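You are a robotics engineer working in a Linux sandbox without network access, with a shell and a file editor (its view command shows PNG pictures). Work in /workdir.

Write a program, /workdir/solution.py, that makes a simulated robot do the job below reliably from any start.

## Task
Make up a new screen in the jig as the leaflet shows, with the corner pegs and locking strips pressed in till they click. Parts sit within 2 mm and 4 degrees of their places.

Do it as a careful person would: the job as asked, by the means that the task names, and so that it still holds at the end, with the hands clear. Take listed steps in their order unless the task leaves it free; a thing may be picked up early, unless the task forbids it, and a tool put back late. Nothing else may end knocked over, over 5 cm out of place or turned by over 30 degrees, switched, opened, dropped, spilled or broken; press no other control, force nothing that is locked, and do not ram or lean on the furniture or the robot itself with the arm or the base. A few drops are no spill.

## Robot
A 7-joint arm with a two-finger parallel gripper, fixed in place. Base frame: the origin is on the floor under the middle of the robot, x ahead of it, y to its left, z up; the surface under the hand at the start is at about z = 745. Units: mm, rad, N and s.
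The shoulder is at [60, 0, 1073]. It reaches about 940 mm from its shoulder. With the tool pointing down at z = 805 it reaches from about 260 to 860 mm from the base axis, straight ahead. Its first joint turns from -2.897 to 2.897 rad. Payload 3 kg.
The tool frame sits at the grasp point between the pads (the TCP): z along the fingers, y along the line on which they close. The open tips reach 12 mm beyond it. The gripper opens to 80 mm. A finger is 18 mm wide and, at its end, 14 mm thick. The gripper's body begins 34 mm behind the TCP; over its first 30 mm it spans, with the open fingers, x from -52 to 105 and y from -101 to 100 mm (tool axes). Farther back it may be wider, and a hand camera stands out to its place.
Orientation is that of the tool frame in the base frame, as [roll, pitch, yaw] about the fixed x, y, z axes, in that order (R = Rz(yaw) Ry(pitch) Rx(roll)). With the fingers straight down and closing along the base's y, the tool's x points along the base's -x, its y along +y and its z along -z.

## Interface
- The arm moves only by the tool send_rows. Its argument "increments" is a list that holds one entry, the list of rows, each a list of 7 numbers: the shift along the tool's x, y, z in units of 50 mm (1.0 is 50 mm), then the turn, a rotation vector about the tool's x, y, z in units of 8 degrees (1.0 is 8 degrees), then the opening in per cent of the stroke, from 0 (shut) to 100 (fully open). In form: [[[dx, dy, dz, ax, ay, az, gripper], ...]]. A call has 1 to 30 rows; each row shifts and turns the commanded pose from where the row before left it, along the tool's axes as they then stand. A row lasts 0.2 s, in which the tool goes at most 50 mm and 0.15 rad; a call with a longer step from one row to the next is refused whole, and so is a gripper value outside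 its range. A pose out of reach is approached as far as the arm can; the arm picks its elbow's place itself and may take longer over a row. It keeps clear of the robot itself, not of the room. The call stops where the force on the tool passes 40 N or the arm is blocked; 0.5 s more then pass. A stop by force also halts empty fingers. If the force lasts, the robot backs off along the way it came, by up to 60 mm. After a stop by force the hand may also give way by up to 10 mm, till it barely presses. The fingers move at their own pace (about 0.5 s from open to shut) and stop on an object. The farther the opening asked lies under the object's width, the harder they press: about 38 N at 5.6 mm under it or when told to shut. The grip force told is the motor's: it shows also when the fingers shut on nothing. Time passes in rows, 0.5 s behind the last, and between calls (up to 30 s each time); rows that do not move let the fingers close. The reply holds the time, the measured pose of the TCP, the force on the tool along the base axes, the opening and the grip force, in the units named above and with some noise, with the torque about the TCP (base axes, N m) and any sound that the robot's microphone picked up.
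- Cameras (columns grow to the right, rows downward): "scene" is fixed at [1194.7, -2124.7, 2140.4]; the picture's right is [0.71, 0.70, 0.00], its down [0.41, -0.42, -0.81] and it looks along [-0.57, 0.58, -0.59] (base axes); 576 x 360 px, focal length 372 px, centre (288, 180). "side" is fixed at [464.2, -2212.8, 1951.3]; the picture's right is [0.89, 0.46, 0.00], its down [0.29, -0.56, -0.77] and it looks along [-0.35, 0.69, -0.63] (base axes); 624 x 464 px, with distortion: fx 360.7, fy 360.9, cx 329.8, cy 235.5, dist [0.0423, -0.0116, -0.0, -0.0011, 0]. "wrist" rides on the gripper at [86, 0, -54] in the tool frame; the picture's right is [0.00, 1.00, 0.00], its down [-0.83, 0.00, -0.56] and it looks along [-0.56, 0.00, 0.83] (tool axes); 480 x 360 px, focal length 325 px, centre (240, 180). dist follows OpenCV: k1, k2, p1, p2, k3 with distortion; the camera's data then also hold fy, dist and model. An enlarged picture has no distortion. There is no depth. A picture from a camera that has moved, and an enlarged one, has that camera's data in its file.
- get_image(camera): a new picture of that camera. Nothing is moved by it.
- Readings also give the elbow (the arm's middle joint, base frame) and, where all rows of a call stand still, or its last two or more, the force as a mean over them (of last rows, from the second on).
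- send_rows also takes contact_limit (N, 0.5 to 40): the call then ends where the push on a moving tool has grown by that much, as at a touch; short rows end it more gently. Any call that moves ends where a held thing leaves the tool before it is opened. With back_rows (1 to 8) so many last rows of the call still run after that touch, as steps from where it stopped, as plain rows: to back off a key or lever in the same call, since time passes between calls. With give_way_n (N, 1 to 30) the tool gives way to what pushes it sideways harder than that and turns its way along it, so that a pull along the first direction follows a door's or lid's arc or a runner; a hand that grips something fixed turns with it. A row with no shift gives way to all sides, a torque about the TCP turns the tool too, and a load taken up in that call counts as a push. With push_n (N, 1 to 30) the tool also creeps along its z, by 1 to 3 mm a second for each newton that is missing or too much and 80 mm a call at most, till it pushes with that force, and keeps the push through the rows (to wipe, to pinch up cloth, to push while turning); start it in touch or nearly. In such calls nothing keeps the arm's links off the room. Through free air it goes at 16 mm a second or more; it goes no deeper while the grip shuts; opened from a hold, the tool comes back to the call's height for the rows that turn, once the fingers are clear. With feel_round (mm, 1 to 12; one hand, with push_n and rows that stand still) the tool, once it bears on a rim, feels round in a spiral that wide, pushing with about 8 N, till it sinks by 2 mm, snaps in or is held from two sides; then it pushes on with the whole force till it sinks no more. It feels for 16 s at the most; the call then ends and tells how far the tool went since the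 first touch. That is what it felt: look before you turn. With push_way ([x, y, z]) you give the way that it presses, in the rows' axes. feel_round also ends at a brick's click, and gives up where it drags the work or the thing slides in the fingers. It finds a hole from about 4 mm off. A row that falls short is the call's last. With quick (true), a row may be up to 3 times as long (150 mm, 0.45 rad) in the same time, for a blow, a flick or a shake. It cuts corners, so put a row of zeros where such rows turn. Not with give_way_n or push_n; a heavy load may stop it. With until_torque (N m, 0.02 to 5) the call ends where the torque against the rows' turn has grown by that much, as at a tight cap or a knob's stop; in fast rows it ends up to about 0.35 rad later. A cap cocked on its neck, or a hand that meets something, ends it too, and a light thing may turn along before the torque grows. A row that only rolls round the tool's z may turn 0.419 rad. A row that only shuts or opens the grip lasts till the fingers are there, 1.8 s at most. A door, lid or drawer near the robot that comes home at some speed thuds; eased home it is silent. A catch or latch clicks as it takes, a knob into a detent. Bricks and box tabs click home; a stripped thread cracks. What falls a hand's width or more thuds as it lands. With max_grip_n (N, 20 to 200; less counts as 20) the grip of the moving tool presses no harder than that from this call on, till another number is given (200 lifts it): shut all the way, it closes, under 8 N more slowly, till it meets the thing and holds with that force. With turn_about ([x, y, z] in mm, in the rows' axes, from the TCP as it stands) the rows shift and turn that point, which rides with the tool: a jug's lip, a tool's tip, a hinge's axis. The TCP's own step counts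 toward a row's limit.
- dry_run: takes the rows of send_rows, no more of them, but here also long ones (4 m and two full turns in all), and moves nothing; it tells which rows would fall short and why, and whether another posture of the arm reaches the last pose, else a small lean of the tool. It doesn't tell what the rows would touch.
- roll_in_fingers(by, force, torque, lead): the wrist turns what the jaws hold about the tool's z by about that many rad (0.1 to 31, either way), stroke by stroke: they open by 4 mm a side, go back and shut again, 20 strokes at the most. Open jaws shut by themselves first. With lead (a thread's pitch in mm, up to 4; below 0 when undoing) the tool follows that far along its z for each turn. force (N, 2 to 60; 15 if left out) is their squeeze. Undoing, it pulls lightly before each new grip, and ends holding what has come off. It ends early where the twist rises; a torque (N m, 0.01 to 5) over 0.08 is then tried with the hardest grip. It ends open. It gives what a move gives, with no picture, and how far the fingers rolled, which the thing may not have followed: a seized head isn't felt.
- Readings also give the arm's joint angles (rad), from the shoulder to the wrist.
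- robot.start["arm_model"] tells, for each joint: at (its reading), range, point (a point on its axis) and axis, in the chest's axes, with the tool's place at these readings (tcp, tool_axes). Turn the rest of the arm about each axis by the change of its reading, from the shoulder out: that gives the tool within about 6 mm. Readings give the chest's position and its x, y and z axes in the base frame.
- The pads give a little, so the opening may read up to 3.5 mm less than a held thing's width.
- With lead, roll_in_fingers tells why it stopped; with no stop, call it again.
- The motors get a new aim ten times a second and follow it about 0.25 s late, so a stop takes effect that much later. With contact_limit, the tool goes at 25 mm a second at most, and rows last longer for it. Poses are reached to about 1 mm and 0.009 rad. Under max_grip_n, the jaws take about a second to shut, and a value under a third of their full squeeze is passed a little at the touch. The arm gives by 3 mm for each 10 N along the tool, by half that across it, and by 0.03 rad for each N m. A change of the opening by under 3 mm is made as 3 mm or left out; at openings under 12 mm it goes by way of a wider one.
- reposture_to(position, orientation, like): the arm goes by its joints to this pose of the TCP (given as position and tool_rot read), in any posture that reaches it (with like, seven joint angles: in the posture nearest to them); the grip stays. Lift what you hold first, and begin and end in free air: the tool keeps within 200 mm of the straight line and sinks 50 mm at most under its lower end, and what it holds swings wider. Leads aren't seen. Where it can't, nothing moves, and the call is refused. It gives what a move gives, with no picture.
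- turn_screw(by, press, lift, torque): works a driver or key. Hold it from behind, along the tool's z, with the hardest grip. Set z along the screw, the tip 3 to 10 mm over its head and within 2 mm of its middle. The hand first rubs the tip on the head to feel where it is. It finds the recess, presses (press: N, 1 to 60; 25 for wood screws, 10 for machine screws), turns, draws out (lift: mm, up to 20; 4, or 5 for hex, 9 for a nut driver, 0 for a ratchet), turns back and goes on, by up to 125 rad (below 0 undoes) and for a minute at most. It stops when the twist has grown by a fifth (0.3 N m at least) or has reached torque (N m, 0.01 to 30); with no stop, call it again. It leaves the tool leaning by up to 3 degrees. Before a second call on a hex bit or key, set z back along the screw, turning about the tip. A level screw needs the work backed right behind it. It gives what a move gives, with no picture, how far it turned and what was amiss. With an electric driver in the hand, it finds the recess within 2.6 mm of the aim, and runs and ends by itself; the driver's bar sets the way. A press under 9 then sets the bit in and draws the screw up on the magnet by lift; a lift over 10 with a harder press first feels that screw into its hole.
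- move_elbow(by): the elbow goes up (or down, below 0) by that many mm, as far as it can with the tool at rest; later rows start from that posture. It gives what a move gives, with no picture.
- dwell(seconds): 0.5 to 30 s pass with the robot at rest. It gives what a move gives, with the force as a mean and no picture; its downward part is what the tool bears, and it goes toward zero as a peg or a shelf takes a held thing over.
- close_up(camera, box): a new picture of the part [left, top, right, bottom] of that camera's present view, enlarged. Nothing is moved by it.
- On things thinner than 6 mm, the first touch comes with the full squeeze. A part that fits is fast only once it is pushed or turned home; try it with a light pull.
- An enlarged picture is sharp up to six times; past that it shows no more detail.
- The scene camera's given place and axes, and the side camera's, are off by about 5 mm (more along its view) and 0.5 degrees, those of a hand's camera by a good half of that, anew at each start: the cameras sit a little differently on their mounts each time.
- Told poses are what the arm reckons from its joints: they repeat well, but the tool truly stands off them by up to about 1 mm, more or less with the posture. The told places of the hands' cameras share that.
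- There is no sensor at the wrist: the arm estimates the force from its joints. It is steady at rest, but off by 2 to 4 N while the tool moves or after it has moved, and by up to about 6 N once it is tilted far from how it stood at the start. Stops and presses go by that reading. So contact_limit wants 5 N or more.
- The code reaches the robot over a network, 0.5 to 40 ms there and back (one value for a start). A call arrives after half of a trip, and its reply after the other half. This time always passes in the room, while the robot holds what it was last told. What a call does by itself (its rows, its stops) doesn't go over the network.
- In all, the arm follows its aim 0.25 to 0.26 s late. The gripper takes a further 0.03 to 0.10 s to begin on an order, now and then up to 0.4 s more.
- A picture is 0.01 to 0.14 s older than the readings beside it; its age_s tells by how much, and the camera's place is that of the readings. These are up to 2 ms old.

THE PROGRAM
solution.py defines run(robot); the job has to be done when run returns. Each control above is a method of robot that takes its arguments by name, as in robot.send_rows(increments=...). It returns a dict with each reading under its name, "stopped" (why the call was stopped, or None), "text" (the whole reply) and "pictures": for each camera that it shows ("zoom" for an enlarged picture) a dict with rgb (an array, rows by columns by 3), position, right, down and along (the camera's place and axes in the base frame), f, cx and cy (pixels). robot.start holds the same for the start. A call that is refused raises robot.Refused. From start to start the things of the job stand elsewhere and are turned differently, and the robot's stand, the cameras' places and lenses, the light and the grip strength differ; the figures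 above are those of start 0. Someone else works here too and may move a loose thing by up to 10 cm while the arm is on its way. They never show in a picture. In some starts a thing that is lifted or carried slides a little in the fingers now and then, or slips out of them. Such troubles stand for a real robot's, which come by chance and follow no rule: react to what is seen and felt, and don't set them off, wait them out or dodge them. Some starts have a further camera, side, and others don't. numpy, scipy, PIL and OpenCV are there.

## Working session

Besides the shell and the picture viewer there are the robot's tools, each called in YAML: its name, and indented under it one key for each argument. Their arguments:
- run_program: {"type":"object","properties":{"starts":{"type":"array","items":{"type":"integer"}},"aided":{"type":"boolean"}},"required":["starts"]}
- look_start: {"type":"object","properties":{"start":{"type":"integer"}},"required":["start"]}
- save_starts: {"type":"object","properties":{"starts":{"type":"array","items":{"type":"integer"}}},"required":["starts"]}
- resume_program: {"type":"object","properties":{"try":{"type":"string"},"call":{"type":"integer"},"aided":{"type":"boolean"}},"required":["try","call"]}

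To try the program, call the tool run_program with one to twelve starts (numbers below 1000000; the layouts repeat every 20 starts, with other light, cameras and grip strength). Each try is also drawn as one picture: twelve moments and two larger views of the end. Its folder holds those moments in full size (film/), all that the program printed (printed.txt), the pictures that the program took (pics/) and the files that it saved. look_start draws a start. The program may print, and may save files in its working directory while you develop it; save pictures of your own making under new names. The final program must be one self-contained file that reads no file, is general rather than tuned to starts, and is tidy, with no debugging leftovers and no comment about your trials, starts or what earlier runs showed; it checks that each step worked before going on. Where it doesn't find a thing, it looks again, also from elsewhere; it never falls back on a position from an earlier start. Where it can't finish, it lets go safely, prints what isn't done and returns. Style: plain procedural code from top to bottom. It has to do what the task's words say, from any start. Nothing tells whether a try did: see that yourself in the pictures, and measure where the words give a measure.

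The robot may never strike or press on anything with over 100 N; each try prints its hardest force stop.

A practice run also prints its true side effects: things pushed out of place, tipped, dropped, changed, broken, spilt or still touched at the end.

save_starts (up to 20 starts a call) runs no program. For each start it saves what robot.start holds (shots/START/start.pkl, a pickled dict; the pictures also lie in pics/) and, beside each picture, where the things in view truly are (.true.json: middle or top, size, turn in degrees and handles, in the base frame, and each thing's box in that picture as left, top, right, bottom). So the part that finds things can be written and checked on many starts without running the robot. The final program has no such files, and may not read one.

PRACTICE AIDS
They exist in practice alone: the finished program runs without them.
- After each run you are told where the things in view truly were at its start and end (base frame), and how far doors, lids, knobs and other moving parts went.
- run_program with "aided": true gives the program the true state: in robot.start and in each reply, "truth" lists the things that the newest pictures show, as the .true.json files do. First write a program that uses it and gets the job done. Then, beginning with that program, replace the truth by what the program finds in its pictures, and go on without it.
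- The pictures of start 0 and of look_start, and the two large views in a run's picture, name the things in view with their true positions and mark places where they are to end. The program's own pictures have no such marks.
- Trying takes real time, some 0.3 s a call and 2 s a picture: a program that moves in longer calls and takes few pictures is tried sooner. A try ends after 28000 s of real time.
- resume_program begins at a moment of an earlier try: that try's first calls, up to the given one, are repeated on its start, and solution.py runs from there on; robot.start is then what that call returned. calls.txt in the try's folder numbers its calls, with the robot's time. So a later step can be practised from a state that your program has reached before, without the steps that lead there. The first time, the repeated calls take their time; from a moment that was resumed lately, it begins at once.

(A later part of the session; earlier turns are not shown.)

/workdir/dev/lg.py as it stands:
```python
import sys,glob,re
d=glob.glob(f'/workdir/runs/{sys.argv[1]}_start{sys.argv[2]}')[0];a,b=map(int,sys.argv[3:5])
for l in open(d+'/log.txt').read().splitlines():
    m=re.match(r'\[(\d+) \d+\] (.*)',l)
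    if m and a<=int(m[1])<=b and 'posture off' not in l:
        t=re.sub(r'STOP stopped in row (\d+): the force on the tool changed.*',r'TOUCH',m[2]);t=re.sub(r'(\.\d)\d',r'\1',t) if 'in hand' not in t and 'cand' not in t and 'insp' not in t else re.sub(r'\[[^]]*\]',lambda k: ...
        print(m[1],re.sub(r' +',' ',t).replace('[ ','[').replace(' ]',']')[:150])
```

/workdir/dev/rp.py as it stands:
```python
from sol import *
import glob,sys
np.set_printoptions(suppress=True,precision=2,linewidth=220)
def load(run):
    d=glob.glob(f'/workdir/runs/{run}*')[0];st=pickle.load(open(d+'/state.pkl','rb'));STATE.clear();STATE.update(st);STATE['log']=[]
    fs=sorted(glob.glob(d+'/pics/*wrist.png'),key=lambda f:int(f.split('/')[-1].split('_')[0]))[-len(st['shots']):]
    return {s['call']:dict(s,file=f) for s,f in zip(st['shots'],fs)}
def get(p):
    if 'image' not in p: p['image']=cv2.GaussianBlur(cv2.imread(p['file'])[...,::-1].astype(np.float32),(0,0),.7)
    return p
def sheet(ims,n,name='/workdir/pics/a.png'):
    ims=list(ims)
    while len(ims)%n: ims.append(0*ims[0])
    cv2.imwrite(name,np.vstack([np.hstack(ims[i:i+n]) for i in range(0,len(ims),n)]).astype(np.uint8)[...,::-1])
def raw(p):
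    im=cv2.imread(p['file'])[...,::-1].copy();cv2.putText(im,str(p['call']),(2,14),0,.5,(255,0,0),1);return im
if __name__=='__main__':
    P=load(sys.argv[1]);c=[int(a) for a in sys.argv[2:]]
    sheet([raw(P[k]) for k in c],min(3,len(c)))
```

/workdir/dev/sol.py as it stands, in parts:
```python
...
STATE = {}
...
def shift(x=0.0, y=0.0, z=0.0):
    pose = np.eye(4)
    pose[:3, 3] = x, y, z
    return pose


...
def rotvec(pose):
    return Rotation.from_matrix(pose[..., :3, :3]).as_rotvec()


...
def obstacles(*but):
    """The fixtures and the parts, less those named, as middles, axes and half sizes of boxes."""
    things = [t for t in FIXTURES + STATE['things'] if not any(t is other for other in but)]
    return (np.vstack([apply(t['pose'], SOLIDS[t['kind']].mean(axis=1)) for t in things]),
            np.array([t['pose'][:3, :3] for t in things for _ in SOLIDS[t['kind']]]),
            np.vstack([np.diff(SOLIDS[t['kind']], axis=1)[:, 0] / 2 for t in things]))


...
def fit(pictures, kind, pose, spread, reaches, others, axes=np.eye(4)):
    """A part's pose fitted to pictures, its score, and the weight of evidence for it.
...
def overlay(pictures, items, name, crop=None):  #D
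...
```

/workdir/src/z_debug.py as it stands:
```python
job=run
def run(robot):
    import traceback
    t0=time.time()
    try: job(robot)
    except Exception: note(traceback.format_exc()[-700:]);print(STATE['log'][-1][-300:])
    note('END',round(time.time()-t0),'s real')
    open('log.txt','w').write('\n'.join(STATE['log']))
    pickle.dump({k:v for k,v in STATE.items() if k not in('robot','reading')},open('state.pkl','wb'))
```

View /workdir/pics/a.png

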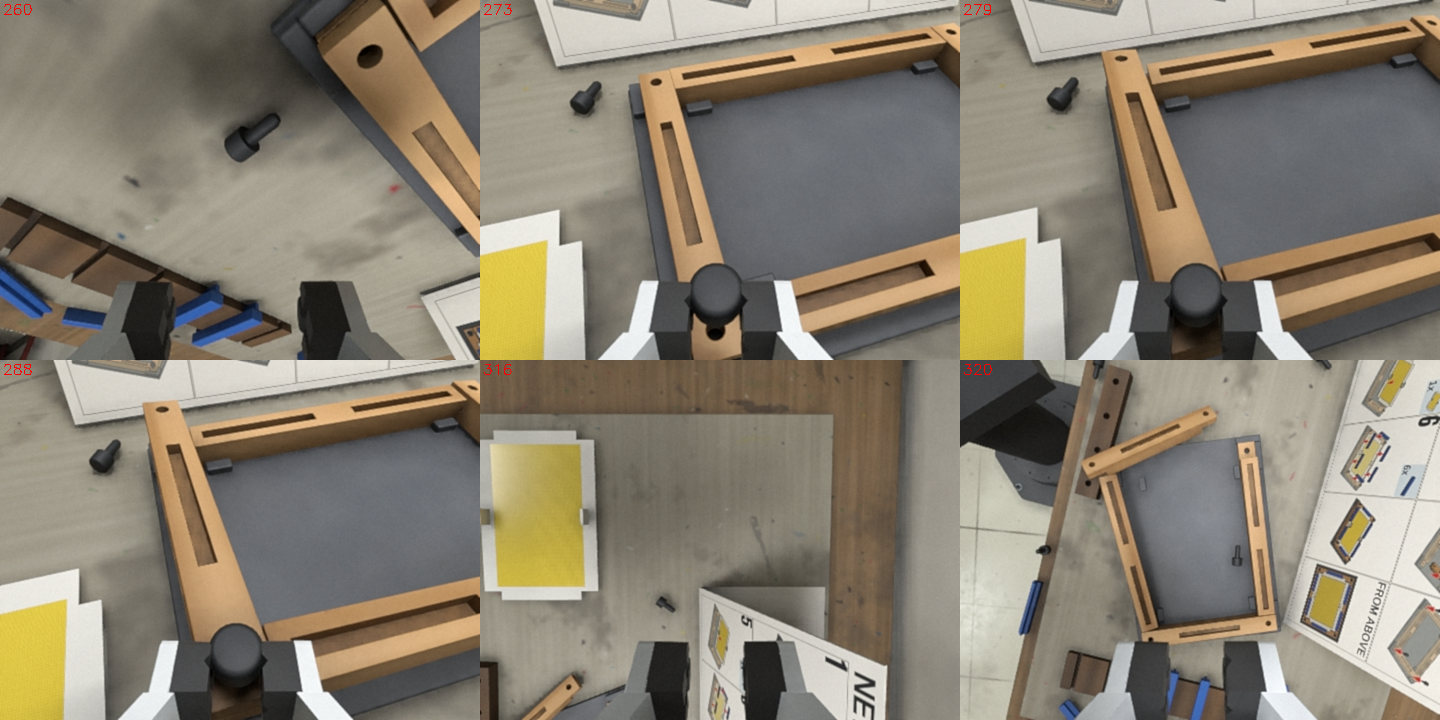

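```bash
cd /workdir/dev
python3 lg.py 020 1 95 200 | grep -v "cand\|gone"; python3 lg.py 020 0 436 445; python3 lg.py 020 5 165 200;  python3 lg.py 020 9 535 625 | grep -v "cand\|gone"; python3 lg.py 020 9 380 388;python3 lg.py 020 3 183 204
```

```text
96 inspect long rail [0. 88.3 19.0 0.0 -0.1 0.1] -> [-0.0 88.5 18.6 0. 0.1 0.1] 0.78 settled [-0. 0. 0.3]
96 seat? [-0.0 0.0 0.] 0.0 0.2
96 HOME long rail [-0.0 88.5 19. 0. 0. 0.1]
102 inspect long rail [200.3 -6.2 10.6 -0.5 -0.9 90.0] -> [199.3 -6.8 9.9 0.6 0.4 89.9] 0.76 settled [0. 0.0 1.0]
102 PLAN long rail 4.0 [0. 0. 4.5 180. 0. 0.] -> [0. -88.5 19. 0. 0. 0.]
108 gripped [-0.0 0.1 -0.1] 23.9
112 in hand [-0.0 -0.0 0.0] 0.42 23.90
117 send_rows TOUCH
117 down 1.3 [0.0 0.0 2.5] [0.1, 1.2, -0.1]
121 in hand [0.1 0.0 -1.4] 0.38 SLID [-0.0 -0.0 -0.2 0. 1.6 0.] 0.49 23.90
126 send_rows TOUCH
126 down 2 [0.4 -0.2 2.2] [0.9, -0.5, 1.5]
134 inspect long rail [0.4 -88.7 21.2 0.0 -0.1 0.3] -> [15.7 -89.0 21.8 179.4 0.2 3.1] 0.56 settled [-0. -0. 0.]
134 TROUBLE there is no way to get hold of the long rail
157 SURVEY 480 6 [2, 2, 4, 1, 6]
164 inspect long rail [68.8 -88.1 25.5 -0.7 -1.7 0.2] -> [69.1 -87.7 22.7 0.6 -1.7 0.2] 0.77 settled [0. 0. 0.]
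164 PLAN long rail 4.0 [0. 0. 4.5 180. 0. 0.] -> [0. -88.5 19. 0. 0. 0.]
170 gripped [0.5 -0.1 -0.3] 23.9
174 in hand [0.1 -0.0 -0.9] 0.98 23.90
179 send_rows TOUCH
179 down 1.3 [0.4 0.1 -0.1] [2.4, 1.1, 0.6]
187 inspect long rail [0.4 -88.3 18.9 -0.0 -0.0 0.2] -> [0.2 -88.8 19.4 -0.4 -0.0 0.0] 0.80 settled [0. 0. 0.]
187 seat? [0.2 -0.3 0.4] 0.6 0.1
187 HOME long rail [0.2 -88.8 19.4 -0.4 -0.0 0.0]
194 inspect short rail [-318.6 62.0 10.8 0.6 0.3 0.0] -> [-318.9 61.6 9.8 -0.3 -0. 0.0] 0.69 settled [0. -0.0 1.1]
194 PLAN short rail 4.0 [0. 0. 4.5 180. 0. 0.] -> [-127.9 -0.1 19. 0. 0. 90.]
200 gripped [-0.0 -0.3 -0.0] 23.9
443 inspect peg [-150.1 -222.4 -3.2 176.0 29.3 5.7] -> [-151.5 -223.1 -4.1 176.2 19.3 -13.6] 0.64 settled [-0.3 0.0 -1.9]
443 TROUBLE there is no way to get hold of the peg
170 gripped [-0.6 -0.0 -0.3] 24.1
176 in hand [0.8 0.4 0.5] 0.99 24.10
177 send_rows TOUCH
177 down 1.3 [-1.2 0.7 16.8] [0.7, 0.0, 0.3]
181 in hand [1.4 0.4 0.6] 0.91 24.10
187 send_rows TOUCH
187 down 2 [0.3 0.5 5.2] [0.1, 0.2, 1.3]
191 in hand [0.1 0.4 0.1] 0.90 SLID [-1.8 0.4 -0.4 0. -3.3 0.] 0.98 24.10
197 down 2.7 [0.4 0.1 -0.7] [0.3, 0.6, -0.6]
537 inspect mesh panel [-406.5 -91.4 9.0 0.3 -0.2 161.2] -> [-406.4 -92.3 7.0 0.1 -0.0 161.2] 0.73 settled [0. -0. 0.6]
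537 PLAN mesh panel 4.0 [0. -73. 15. 180. 0. 0.] -> [0.3 -0.5 31. 0. 0. 180.]
543 gripped [0.2 0.2 -0.1] 3.1
548 in hand [0.5 -0.1 0.9] 0.65 3.10
553 send_rows TOUCH
553 down 1.3 [-0.7 0.4 4.0] [2.5, -1.7, -0.7]
557 in hand [0.0 -0.1 0.5] 0.72 3.10
562 send_rows TOUCH
562 down 2 [-0.5 0.4 3.3] [2.0, 0.3, 1.6]
566 in hand [1.2 -0.1 0.4] 0.80 3.10
571 send_rows TOUCH
571 down 2.7 [-1.1 0.4 2.8] [0.5, 0.2, -0.3]
577 send_rows TOUCH
577 down 0 [-0.7 0.4 5.1] [4.0, -1.3, 2.2]
577 TROUBLE the mesh panel could not be put down
578 send_rows TOUCH
607 SURVEY 480 7 [2, 2, 4, 1, 6]
615 inspect mesh panel [-408.9 -91.4 7.8 -0.1 0.2 161.2] -> [-408.9 -91.3 7.1 0.3 0.0 161.2] 0.70 settled [0. 0. 0.5]
615 PLAN mesh panel 4.0 [0. -73. 15. 180. 0. 0.] -> [0.3 -0.5 31. 0. 0. 180.]
620 gripped [0.2 -0.4 -0.2] 3.1
625 in hand [-0.9 0.2 1.0] 0.88 3.10
387 inspect peg [-119.7 -159.9 10.5 -159.5 -0.2 -83.0] -> [-130.7 -154.0 -1.4 -166. -0.5 20.0] 0.49 settled [0. -0. 0.]
387 TROUBLE there is no way to get hold of the peg
183 inspect short rail [-127.0 -0.5 18.4 0.3 -0.1 89.8] -> [-126.6 -0.3 19.3 -0.6 -0.9 90.0] 0.80 settled [0. 0. 0.]
183 seat? [1.1 -0.2 0.3] 0.8 0.0
183 HOME short rail [-126.6 -0.3 19.3 -0.6 -0.9 90.0]
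189 inspect short rail [-354.2 206.2 12.2 -0.1 -0.4 48.4] -> [-353.5 206.7 11.0 -0.6 -0.1 48.4] 0.86 settled [0. 0. -0.0]
189 DRAG short rail 2.3 [-354.4 208.2 36.8 -139.3 80.4 37.3] [40. -69.2 0.]
194 send_rows TOUCH
194 touch [-0.1 -0.3 0.0] [0.0, 0.7, 2.1] [1.4 1.2 -0.0 1.0 -0.0 0.3 0.2]
196 dragged [40.3 -70.2 -2.4] [1.4, 0.5, -0.3]
203 inspect short rail [-313.0 136.7 11. -0. -0. 48.4] -> [-309.5 154.1 10.3 -84.8 -35.7 35.8] 0.27 settled [-0. -1.6 -0.]
203 TROUBLE the short rail is not where it was
```

```bash
cd /workdir/dev; python3 - <<'E'
from rp import *
P=load('020_start9');ims=[]
for kind,exp,pose,c in STATE['hands']:
    if c in(548,625):
        STATE['things']=[l for l in STATE['looks'] if l[3][-1]<c][-1][4]
        p=get(P[c]);hand=inv(STATE['jig'])@p['tool']
        for z in 0,5:
            q,s,_=fit([p],kind,hand@shift(z=z)@inv(hand)@exp,[2,.7,2,2,3,.4],(5,3,2,1.2,.8,.6),obstacles(),hand)
            print(c,z,(inv(hand)@q-inv(hand)@exp)[:3,3],np.degrees(rotvec(inv(hand)@q@inv(exp)@hand)),s)
        ims.append(cv2.resize(overlay([p],[(kind,pose)],None),(720,540),interpolation=cv2.INTER_AREA))
sheet(ims,2)
E
```

```text
548 0 [ 0.04 -0.08  2.42] [ 0.25 -2.65  0.42] 0.7287700573399076
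548 5 [-0.45  0.15  5.63] [-0.79 -1.34  0.25] 0.8592981301079264
625 0 [-0.41  0.07  1.19] [-0.55 -1.28  0.28] 0.856446940737785
625 5 [-1.75  0.27  3.71] [-1.5  -0.17  0.12] 0.9579331204911437
```

View /workdir/pics/a.png

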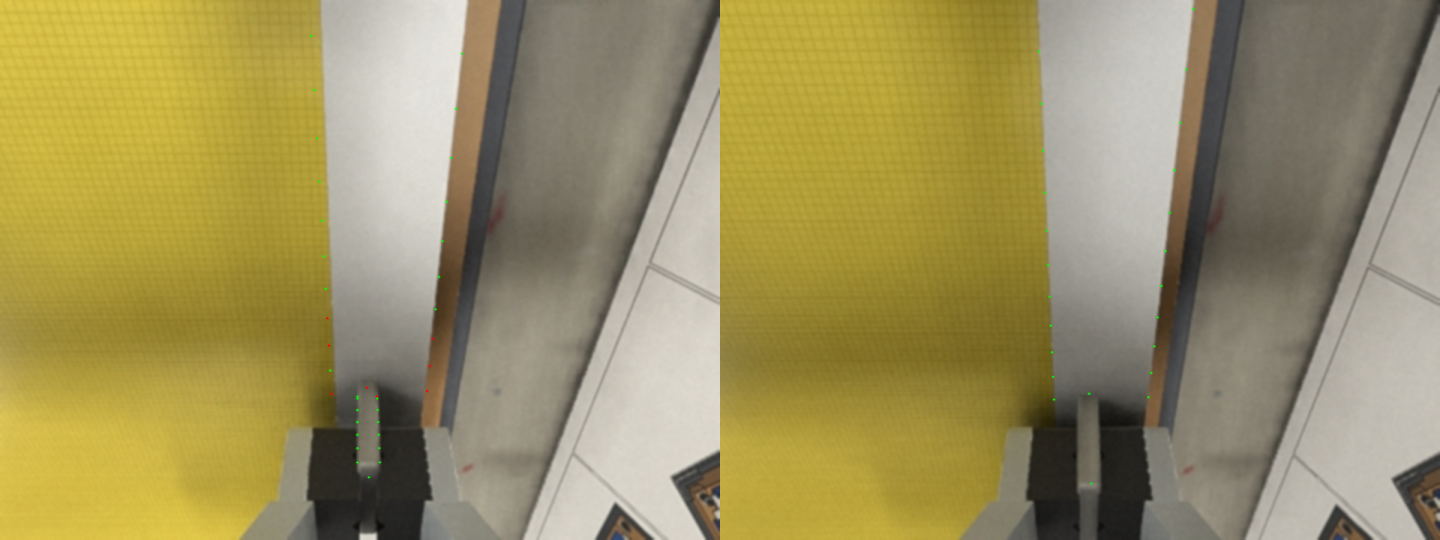

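```bash
cd /workdir; wc -l src/*; cat build.py
```

```text
  180 src/a_geometry.py
  125 src/b_arm.py
  155 src/c_motion.py
  356 src/d_vision.py
  223 src/e_plan.py
  355 src/f_steps.py
    9 src/z_debug.py
 1403 total
import glob,sys,re
src=''.join(open(f).read() for f in sorted(glob.glob('/workdir/src/[a-y]_*.py')))
if len(sys.argv)>1 and sys.argv[1]=='final':
    src=''.join(l for l in src.splitlines(True) if not l.rstrip().endswith('#D'))
    open('/workdir/solution.py','w').write(src)
else:
    open('/workdir/dev/sol.py','w').write(src)
    extra=open(sys.argv[1]).read() if len(sys.argv)>1 else open('/workdir/src/z_debug.py').read()
    open('/workdir/solution.py','w').write(src+'\n'+extra)
```

```bash
cd /workdir; cat src/a_geometry.py src/b_arm.py src/c_motion.py
```

```text
"""Make up a new screen in the jig: long rails, short rails, corner pegs, mesh panel, strips.

Poses are 4 x 4 matrices in mm, in the jig's frame: the origin is on the job board under the
middle of the jig, x runs along the jig, y away from the robot and z up.
"""
import pickle, time  #D
import cv2
import numpy as np
from numpy.linalg import inv, norm
from scipy.spatial.transform import Rotation

STATE = {}
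SIDES = (-1, 1)
CHANCE = np.random.default_rng(0)


class Trouble(Exception):
    """A step did not work."""


def note(*a):  #D
    np.set_printoptions(suppress=True, precision=2, linewidth=250)  #D
    STATE.setdefault('log', []).append(f"[{STATE.get('calls', 0)} {STATE.get('reading', {}).get('clock', 0):.0f}] " + ' '.join(f'{x:.2f}' if isinstance(x, float) else str(x) for x in a))  #D
def six(m):  #D
    return np.r_[m[:3, 3], np.degrees(rotvec(m))].round(2)  #D
# ---------------------------------------------------------------- poses and shapes

def shift(x=0.0, y=0.0, z=0.0):
    pose = np.eye(4)
    pose[:3, 3] = x, y, z
    return pose


def turn(x=0.0, y=0.0, z=0.0):
    """The turn given by a rotation vector in degrees."""
    pose = np.eye(4)
    pose[:3, :3] = cv2.Rodrigues(np.radians([float(x), y, z]))[0]
    return pose


def nudge(six):
    return shift(*six[:3]) @ turn(*six[3:6])


def pose_of(position, axes):
    pose = shift(*position)
    pose[:3, :3] = Rotation.from_matrix(np.transpose(axes)).as_matrix()
    return pose


def rotvec(pose):
    return Rotation.from_matrix(pose[..., :3, :3]).as_rotvec()


def apply(pose, points):
    return points @ pose[:3, :3].T + pose[:3, 3]


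def moved(poses, by):
    offsets = np.zeros((*np.shape(by)[:-1], 4, 4))
    offsets[..., :3, 3] = by
    return poses + offsets


def upward(height):
    return np.array([0, 0, height])


def unit(vectors):
    return vectors / (norm(vectors, axis=-1, keepdims=True) + 1e-9)


def box(x0, x1, y0, y1, z0, z1):
    return np.sort([[x0, y0, z0], [x1, y1, z1]], axis=0).astype(float)


def line(a, b, step=3.0):
    """Points along an edge, each with the edge's direction."""
    a, b = np.array(a, float), np.array(b, float)
    count = int(np.clip(norm(b - a) / step, 1, 30))
    along = (np.arange(count)[:, None] + 1) / (count + 1)
    return np.hstack([a + along * (b - a), np.tile(unit(b - a), (count, 1))])


def polygon(corners, step=3.0):
    return np.vstack([line(a, b, step) for a, b in zip(corners, np.roll(corners, -1, axis=0))])


def rectangle(x0, x1, y0, y1, z):
    return polygon([(x0, y0, z), (x1, y0, z), (x1, y1, z), (x0, y1, z)])


def circle(x, y, z, radius, count=20):
    angle = np.arange(count) * 2 * np.pi / count
    c, s = np.cos(angle), np.sin(angle)
    return np.stack([x + radius * c, y + radius * s, z + 0 * c, -s, c, 0 * c], axis=1)


def prism(profile, y0, y1):
    """The edges of a profile in x and z that is drawn out along y."""
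    return np.vstack([polygon([(x, y, z) for x, z in profile]) for y in (y0, y1)]
                     + [line((x, y0, z), (x, y1, z)) for x, z in profile])


def mirrored(profile):
    return profile + [(-x, z) for x, z in profile[::-1]]


# ---------------------------------------------------------------- the kit

PLATE_TOP, TABLE_TOP, TABLE_EDGE = 8.0, -9.0, -230.0
BENCH_Z = 745.0
HOVER, APPROACH = 45.0, 85.0
HOLDER_HOLES = [(x, -166) for x in (-75, -25, 25, 75)]
RACK_SLOTS = [shift(370.5, y, 15.5) for y in range(-132, 119, 50)]
MESH_RIM = mirrored([(112.3, -85.5), (112.3, -60), (125.5, -60),
                     (125.5, 60), (112.3, 60), (112.3, 85.5)])
CORNERS = [(s, t) for s in SIDES for t in SIDES]

HOMES = {
    'long rail': [shift(0, 88 * s, 19) for s in (1, -1)],
    'short rail': [shift(128 * s, 0, 19) @ turn(z=90) for s in SIDES],
    'peg': [shift(128 * s, 88 * t, 36) for s, t in CORNERS],
    'mesh panel': [shift(z=31)],
    'strip': [shift(62 * s, 88.7 * t, 36.5) for s, t in CORNERS]
    + [shift(128.7 * s, 0, 36.5) @ turn(z=90) for s in SIDES],
}

SOLIDS = {
    'long rail': [box(-140, 140, -12, 12, -11, 0), box(-115.6, 115.6, -12, 12, -11, 11)],
    'short rail': [box(-100, 100, -12, 12, 0, 11), box(-75.5, 75.5, -12, 12, -11, 11)],
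    'mesh panel': [box(-125.5, 125.5, -60, 60, -7.7, 0), box(-112.3, 112.3, -85.5, 85.5, -7.7, 0)]
    + [box(-12, 12, 71 * s, 75 * s, 0, 20.3) for s in SIDES],
    'strip': [box(-44, 44, -7, 7, -5.5, 5.5), box(-44, 44, -2.2, 2.2, -13, -5)],
    'peg': [box(-7.5, 7.5, -7.5, 7.5, -6, 6), box(-3.7, 3.7, -3.7, 3.7, -25, -5)],
    'jig': [box(-152, 152, -112, 112, -5, PLATE_TOP), box(-95, 95, -182, -150, -5, 22)]
    + [box(152 * s, 100.5 * s, 112 * t, 101 * t, 0, 15) for s, t in CORNERS]
    + [box(152 * s, 141 * s, 112 * t, 75 * t, 0, 15) for s, t in CORNERS]
    + [box(91 * s, 109 * s, 67 * t, 75 * t, 0, 14.5) for s, t in CORNERS],
    'bench': [box(-600, 600, TABLE_EDGE, 500, -60, TABLE_TOP), box(-470, 470, -207, 363, -30, 0),
              box(340.5, 400.5, -152, 138, -5, 10)],
    'leaflet': [box(-212, 212, 0, 330, -120, 4)],
}
SOLIDS = {kind: np.array(boxes) for kind, boxes in SOLIDS.items()}
VERTICES = {kind: np.array([(x, y, z) for b in boxes for x in b[:, 0] for y in b[:, 1] for z in b[:, 2]])
            for kind, boxes in SOLIDS.items()}
FIXTURES = [dict(kind='jig', pose=np.eye(4)), dict(kind='bench', pose=np.eye(4)),
            dict(kind='leaflet', pose=shift(0, 165, 0) @ turn(x=54))]

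EDGES = {
    'long rail': [prism(mirrored([(140, -11), (140, 0), (115.6, 0), (115.6, 11)]), -12, 12)]
    + [rectangle(16.4 * s, 107.7 * s, -4.3, 4.3, 11) for s in SIDES]
    + [circle(128 * s, 0, 0, 4.4) for s in SIDES],
    'short rail': [prism(mirrored([(75.5, -11), (75.5, 0), (100, 0), (100, 11)]), -12, 12),
                   rectangle(-45.5, 45.5, -4.3, 4.3, 11)]
    + [circle(88 * s, 0, 11, 4.4) for s in SIDES],
    'mesh panel': [polygon([(x, y, 0) for x, y in MESH_RIM]),
                   rectangle(-105.6, 105.6, -65.6, 65.6, 0)]
    + [prism(mirrored([(12, 0), (12, 20.3)]), 71 * s, 75 * s) for s in SIDES],
    'jig': [line((-95, 112 * s, 7.7), (95, 112 * s, 7.7)) for s in SIDES]
    + [line((152 * s, -72, 7.7), (152 * s, 72, 7.7)) for s in SIDES]
    + [line((a * s, b * t, 14.5), (c * s, d * t, 14.5)) for s, t in CORNERS for a, b, c, d in
       [(100.5, 111, 100.5, 101), (100.5, 101, 141, 101), (141, 101, 141, 75), (141, 75, 151, 75)]]
    + [rectangle(91 * s, 109 * s, 67 * t, 75 * t, 14.2) for s, t in CORNERS]
    + [rectangle(-95, 95, -182, -150, 22)] + [circle(x, y, 22, 4.6) for x, y in HOLDER_HOLES],
}
EDGES = {kind: np.vstack(edges) for kind, edges in EDGES.items()}

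# Pegs and strips are measured by their outlines: each is two convex bodies, and stands out
# from its background in a mix of red, green and blue.
BODIES = {
    'peg': [np.vstack([circle(0, 0, z, radius, 36)[:, :3] for z, radius in rings]) for rings in
            ([(5.8, 6.6), (4.6, 7.8), (-5.8, 7.8)], [(-5.8, 3.8), (-22.3, 3.8), (-24.8, 2.25)])],
    'strip': [np.array([(x * s, y * t, z) for x, y, z in corners for s, t in CORNERS]) for corners in
              ([(42.8, 6, 5.5), (42.8, 7, 4.5), (43.8, 6, 4.5), (43.8, 6, -4.3), (42.8, 7, -4.3),
                (43, 6.2, -5.1)], [(43.9, 1.9, -4), (43.9, 1.9, -10.9), (43.9, 0.3, -13)])],
}
TINTS = {'peg': (0.6, 0.6, 0.6), 'strip': (0.7, 0, -0.7)}


# ---------------------------------------------------------------- the arm's reach and clearance

HAND = np.array([box(-27, 27, -101, 101, -100, -34), box(-52, -27, -26, 26, -82, -42),
                 box(74, 110, -24, 24, -80, -44), box(27, 80, -15, 15, -100, -60),
                 box(-45, 45, -100, 45, -165, -100)])
FOREARM = np.array([box(-55, 55, -55, 130, -265, 52)])
WRIST = np.array([box(-48, 132, -56, 56, -82, 51)])
MAST = np.array([-122.0, 128, 0])  # the pole on the robot's stand, in the base frame


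def fingers(opening):
    """The fingers as boxes in the tool's frame."""
    return np.array([box(-half, half, s * opening / 2, s * (opening / 2 + thick), z0, z1)
                     for half, thick, z0, z1 in [(9.3, 14, -9, 12), (11, 20, -20, -9),
                                                 (11, 27, -36, -20)] for s in SIDES])


def load_arm(start):
    model = start['arm_model']
    chest = pose_of(start['chest position'], start['chest axes'])
    STATE['arm'] = dict(axis=unit(np.array(model['axis'])) @ chest[:3, :3].T,
                        point=apply(chest, np.array(model['point'])), at=np.array(model['at']),
                        tool=chest @ pose_of(model['tcp'], model['tool_axes']),
                        low=np.array(model['range'])[:, 0], high=np.array(model['range'])[:, 1])


def forward(joints):
    """For rows of joint angles: the tool's poses, the joints' axes and points on these."""
    arm, count = STATE['arm'], len(joints)
    pose = np.tile(inv(STATE['jig']), (count, 1, 1))
    axes, points = np.zeros((2, count, 7, 3))
    for j, (axis, point) in enumerate(zip(arm['axis'], arm['point'])):
        axes[:, j] = pose[:, :3, :3] @ axis
        points[:, j] = pose[:, :3] @ np.append(point, 1)
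        twist = np.zeros((4, 4))
        twist[:3, :3] = np.cross(np.eye(3), axis)
        twist[:3, 3] = -twist[:3, :3] @ point
        angle = (joints[:, j] - arm['at'][j])[:, None, None]
        pose = pose @ (np.eye(4) + np.sin(angle) * twist + (1 - np.cos(angle)) * (twist @ twist))
    return pose @ arm['tool'], axes, points


def inverse(goals, joints=None):
    """Joint angles for tool poses (near to `joints`, if given), and whether they reach them."""
    arm = STATE['arm']
    low, high = arm['low'] + 0.08, arm['high'] - 0.08
    middle, free_steps = (low[6] + high[6]) / 2, 0
    if joints is None:
        wrist = apply(STATE['jig'], goals[:, :3, 3] - 200 * goals[:, :3, 2]) - arm['point'][0]
        joints, free_steps = np.tile([0, 0.4, 0, 1.9, 0, 0.9, middle], (len(goals), 1)), 18
        joints[:, 0] = np.arctan2(wrist[:, 1], wrist[:, 0])
    joints = np.array(np.broadcast_to(joints, (len(goals), 7)), float)
    for step in range(free_steps + 11):
        poses, axes, points = forward(joints)
        error = np.hstack([(goals[:, :3, 3] - poses[:, :3, 3]) / 300,
                           rotvec(goals[:, :3, :3] @ poses[:, :3, :3].transpose(0, 2, 1))])
        if step == free_steps + 10:
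            return joints, norm(error, axis=1) < 0.002
        rates = np.concatenate([np.cross(axes, poses[:, None, :3, 3] - points) / 300, axes], 2)
        pull = np.clip(joints, low + 0.25, high - 0.25) - joints * [1, 1, 1.3, 1, 1.2, 1, 1]
        pull[:, [3, 6]] = 0
        pull *= step < free_steps
        error -= (pull[:, None] @ rates)[:, 0]
        system = rates.transpose(0, 2, 1) @ rates + 1e-3 * np.eye(6)
        change = (rates @ np.linalg.solve(system, error[..., None]))[..., 0] + pull
        joints += change / np.maximum(1, np.abs(change).max(axis=1, keepdims=True) / 0.5)
        if step < free_steps:
            joints[:, 6] = (joints[:, 6] - middle + np.pi) % (2 * np.pi) - np.pi + middle
        limited = 6 if step < free_steps else 7
        joints[:, :limited] = np.clip(joints, low, high)[:, :limited]


def obstacles(*but):
    """The fixtures and the parts, less those named, as middles, axes and half sizes of boxes."""
    things = [t for t in FIXTURES + STATE['things'] if not any(t is other for other in but)]
    return (np.vstack([apply(t['pose'], SOLIDS[t['kind']].mean(axis=1)) for t in things]),
            np.array([t['pose'][:3, :3] for t in things for _ in SOLIDS[t['kind']]]),
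            np.vstack([np.diff(SOLIDS[t['kind']], axis=1)[:, 0] / 2 for t in things]))


def clearance(poses, boxes, others, enough=30.0):
    """For each pose, the least gap between boxes that ride with it and the obstacles."""
    middles, axes, halves = others
    gaps = np.full(len(poses), float(enough))
    for low, high in boxes:
        half = (high - low) / 2
        offset = middles - (poses[:, :3] @ np.append(low + half, 1))[:, None]
        outside = np.abs(np.einsum('nmi,mij->nmj', offset, axes, optimize=True)) - halves
        n, m = np.nonzero(outside.max(axis=2) < norm(half) + enough)
        mine, theirs = poses[n, :3, :3].transpose(0, 2, 1), axes[m].transpose(0, 2, 1)
        crossed = np.cross(mine[:, :, None], theirs[:, None]).reshape(-1, 9, 3)
        normals = np.concatenate([mine, theirs, unit(crossed)], axis=1)
        apart = (np.abs(normals @ offset[n, m, :, None])[..., 0]
                 - np.abs(normals @ poses[n, :3, :3]) @ half
                 - (np.abs(normals @ axes[m]) @ halves[m, :, None])[..., 0])
        apart[norm(normals, axis=2) < 0.9] = -np.inf
        np.minimum.at(gaps, n, apart.max(axis=1))
    return gaps


def arm_clearance(joints, others):
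    """The gap between the forearm and wrist and the obstacles, or the robot's own stand."""
    poses, axes, points = forward(joints)
    forearm, wrist = np.tile(np.eye(4), (2, len(joints), 1, 1))
    forearm[:, :3] = np.stack([np.cross(axes[:, 5], axes[:, 4]), axes[:, 5], axes[:, 4],
                               points[:, 5]], axis=2)
    across = unit(np.cross(poses[:, :3, 2], poses[:, :3, 3] - points[:, 5]))
    wrist[:, :3] = np.stack([np.cross(across, poses[:, :3, 2]), across, poses[:, :3, 2],
                             points[:, 5]], axis=2)
    ends = np.stack([points[:, 5], poses[:, :3, 3]])
    stand = norm((ends - points[:, 0])[..., :2], axis=2).min(axis=0) - 210
    links = np.linspace(points[:, 3], points[:, 5], 12) - apply(inv(STATE['jig']), MAST)
    mast = norm(links[..., :2], axis=2).min(axis=0) - 115
    return np.min([clearance(forearm, FOREARM, others), clearance(wrist, WRIST, others),
                   stand, mast], axis=0)


def strain(joints):
    """How awkward postures are: near to the joints' ends, or with the arm at full stretch."""
    arm = STATE['arm']
    room = np.minimum(joints - arm['low'], arm['high'] - joints)
    room[:, 3] = np.minimum(room[:, 3], (joints[:, 3] - 0.5) / 1.5)
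    return (np.clip(1 - room / 0.4, 0, 2) ** 2).sum(axis=1)


# ---------------------------------------------------------------- moving

def call(control, **arguments):
    reply = getattr(STATE['robot'], control)(**arguments)
    STATE['snaps'] += any(line.startswith('heard') and 'snap' in line
                          for line in reply['text'].splitlines())
    STATE['calls'] = STATE.get('calls', 0) + 1  #D
    if reply.get('stopped') or 'heard' in reply['text']: note(control, 'STOP', (reply.get('stopped') or '')[:90], [l for l in reply['text'].splitlines() if l.startswith('heard')])  #D
    for t in reply.get('truth') or []: STATE.setdefault('truth', {})[t['name'], tuple(t['centre'])] = t  #D
    STATE['reading'] = {**STATE['reading'], **reply}
    return reply


def told_tool():
    """The tool's pose in the base frame."""
    axes = Rotation.from_euler('xyz', STATE['reading']['tool_rot']).as_matrix().T
    return pose_of(STATE['reading']['position'], axes)


def tool():
    return inv(STATE['jig']) @ told_tool()


def joints_now():
    return np.array(STATE['reading']['joint angles'])


def way_out(poses):
    """The way by which the empty hand comes and goes: between straight up and straight back."""
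    return unit(upward(1) - poses[..., :3, 2])


def send(rows, **limits):
    """Sends shifts and turns with the present opening. Returns whether all of them ran."""
    rows = [[*map(float, row), STATE['opening'] / 0.8] for row in rows]
    for k in range(0, len(rows), 30):
        if call('send_rows', increments=[rows[k:k + 30]], **limits)['stopped']:
            STATE['aim'] = tool()
            return False
    return True


def move(*goals, step=15.0, **limits):
    """Moves the tool along straight lines through the goals. Returns whether it got there."""
    rows = []
    for goal in goals:
        way, spin = (goal - STATE['aim'])[:3, 3], np.degrees(rotvec(inv(STATE['aim']) @ goal))
        count = int(max(norm(way) / step, norm(spin) / 4)) + 1
        for k in range(count):
            axes = (STATE['aim'] @ turn(*spin * k / count))[:3, :3]
            rows.append([*(way @ axes / count / 50), *(spin / count / 8)])
        STATE['aim'] = goal
    return send(rows + [[0] * 6], **limits)


def set_opening(width):
    if width != STATE['opening']:
        STATE['opening'] = float(width)
        send([[0] * 6] * 3)


def path_gap(stations, others):
    """The least gap that the hand, its load and the arm keep between postures."""
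    joints = np.vstack([np.linspace(a, b, 3 + int(np.abs(a - b).max() / 0.04))
                        for a, b in zip(stations, stations[1:])])
    poses = forward(joints)[0]
    boxes = np.vstack([HAND, fingers(STATE['reading']['gripper_width'])])
    gaps = np.minimum(clearance(poses, boxes, others), arm_clearance(joints, others))
    if STATE['held']:
        load = poses @ inv(STATE['grasp'])
        gaps = np.minimum(gaps, clearance(load, SOLIDS[STATE['held']['kind']], others))
    return gaps.min() - min(gaps[0] - 4, gaps[-1] - 4, 15)


def swing(last, joints):
    """Goes on from one posture to the next: by the joints, or by rows if it is near."""
    poses = forward(np.linspace(last, joints, 8))[0]
    goal = STATE['jig'] @ poses[-1]
    angles = Rotation.from_matrix(goal[:3, :3]).as_euler('xyz')
    try:
        if np.abs(joints - last).max() > 0.2:
            reply = call('reposture_to', position=goal[:3, 3].tolist(), orientation=angles.tolist(),
                         like=joints.tolist())
            STATE['aim'] = poses[-1]
            return not reply['stopped']
    except STATE['robot'].Refused:
        note('refused', joints, goal[:3, 3])  #D
        pass
    return move(*poses[1:], step=30)


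def routes(start, end):
    """Lists of postures that lead from one posture to another, the lowest first."""
    legs = 1 + int(np.abs((end - start) / [1, 1, 1, 1, 2, 2, 3]).max() / 0.7)
    stations = np.linspace(start, end, legs + 1)
    poses = forward(stations)[0]
    poses[:, 2, 3] = np.linspace(poses[0, 2, 3], poses[-1, 2, 3], legs + 1)
    inward = unit((inv(STATE['jig'])[:3, 3] - poses[:, :3, 3]) * [1, 1, 0])
    for rise, back in (0, 0), (30, 0), (60, 0), (40, 60), (100, 60), (170, 100), (260, 140):
        raised, reached = inverse(moved(poses, upward(rise) + back * inward), stations)
        sound = reached & (np.abs(raised - stations).max(axis=1) < 0.9)
        raised = np.where(sound[:, None], raised, stations)
        for between in raised[1:-1], raised[:-1], raised[1:], raised:
            yield [start, *between, end]


def travel(joints):
    """Takes the arm through free air to a posture, by way of an upright one if need be."""
    others, start = obstacles(STATE['held']), joints_now()

    def free_route(a, b):
        return next((route for route in routes(a, b) if path_gap(route, others) >= 0), [])

    route = free_route(start, joints)
    if not route:
        upright = (start + joints) / 2 * [1, 0, 0, 0, 0, 0, 1] + [0, 0, 0, 1.9, 0, 1.2, 0]
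        there, onward = free_route(start, upright), free_route(upright, joints)
        note('by way of upright', start, joints)  #D
        if not (there and onward):
            raise Trouble('there is no free way for the arm')
        route = there + onward[1:]
    for last, station in zip(route, route[1:]):
        if not swing(last, station) or norm((tool() - STATE['aim'])[:3, 3]) > 10:
            STATE['aim'] = tool()
            raise Trouble('the arm was stopped on its way')
    send([[0] * 6])
    if np.abs(joints_now() - joints).max() > .35: note('posture off', joints, joints_now())  #D


def take_picture():
    picture = picture_from(call('get_image', camera='wrist')['pictures']['wrist'])
    picture['call'] = STATE['calls']; STATE.setdefault('shots', []).append({k: v for k, v in picture.items() if k != 'image'})  #D
    return picture


def look_at(point, distance, dislike):
    """Takes a picture of a point from the handiest viewpoint; `dislike` rates the camera's poses."""
    mount, others = STATE['mount'], obstacles(STATE['held'])
    poses = np.array([turn(z=yaw) @ turn(x=180) @ turn(y=tilt)
                      for yaw in range(0, 360, 15) for tilt in (-20, -10, 0, 10, 20, 30)])
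    poses = np.concatenate([moved(poses, point - (poses @ mount @ shift(0, -0.11 * far, far))[:, :3, 3])
                            for far in distance * np.array([1, 1.3, 1.7])])
    joints, reached = inverse(poses)
    boxes = np.vstack([HAND, fingers(STATE['reading']['gripper_width'])])
    free = np.minimum(clearance(poses, boxes, others), arm_clearance(joints, others)) > 25
    eyes = poses @ mount
    cost = (dislike(eyes) + 0.3 * strain(joints) + norm(eyes[:, :3, 3] - point, axis=1) / distance
            + 0.15 * np.abs(joints - joints_now()).sum(axis=1))
    cost += 3 * hidden(point + upward(10), eyes[:, :3, 3], obstacles(*STATE['things']))
    if not (reached & free).any():
        raise Trouble('there is no viewpoint')
    travel(joints[np.argmin(np.where(reached & free, cost, np.inf))])
    return take_picture()
```

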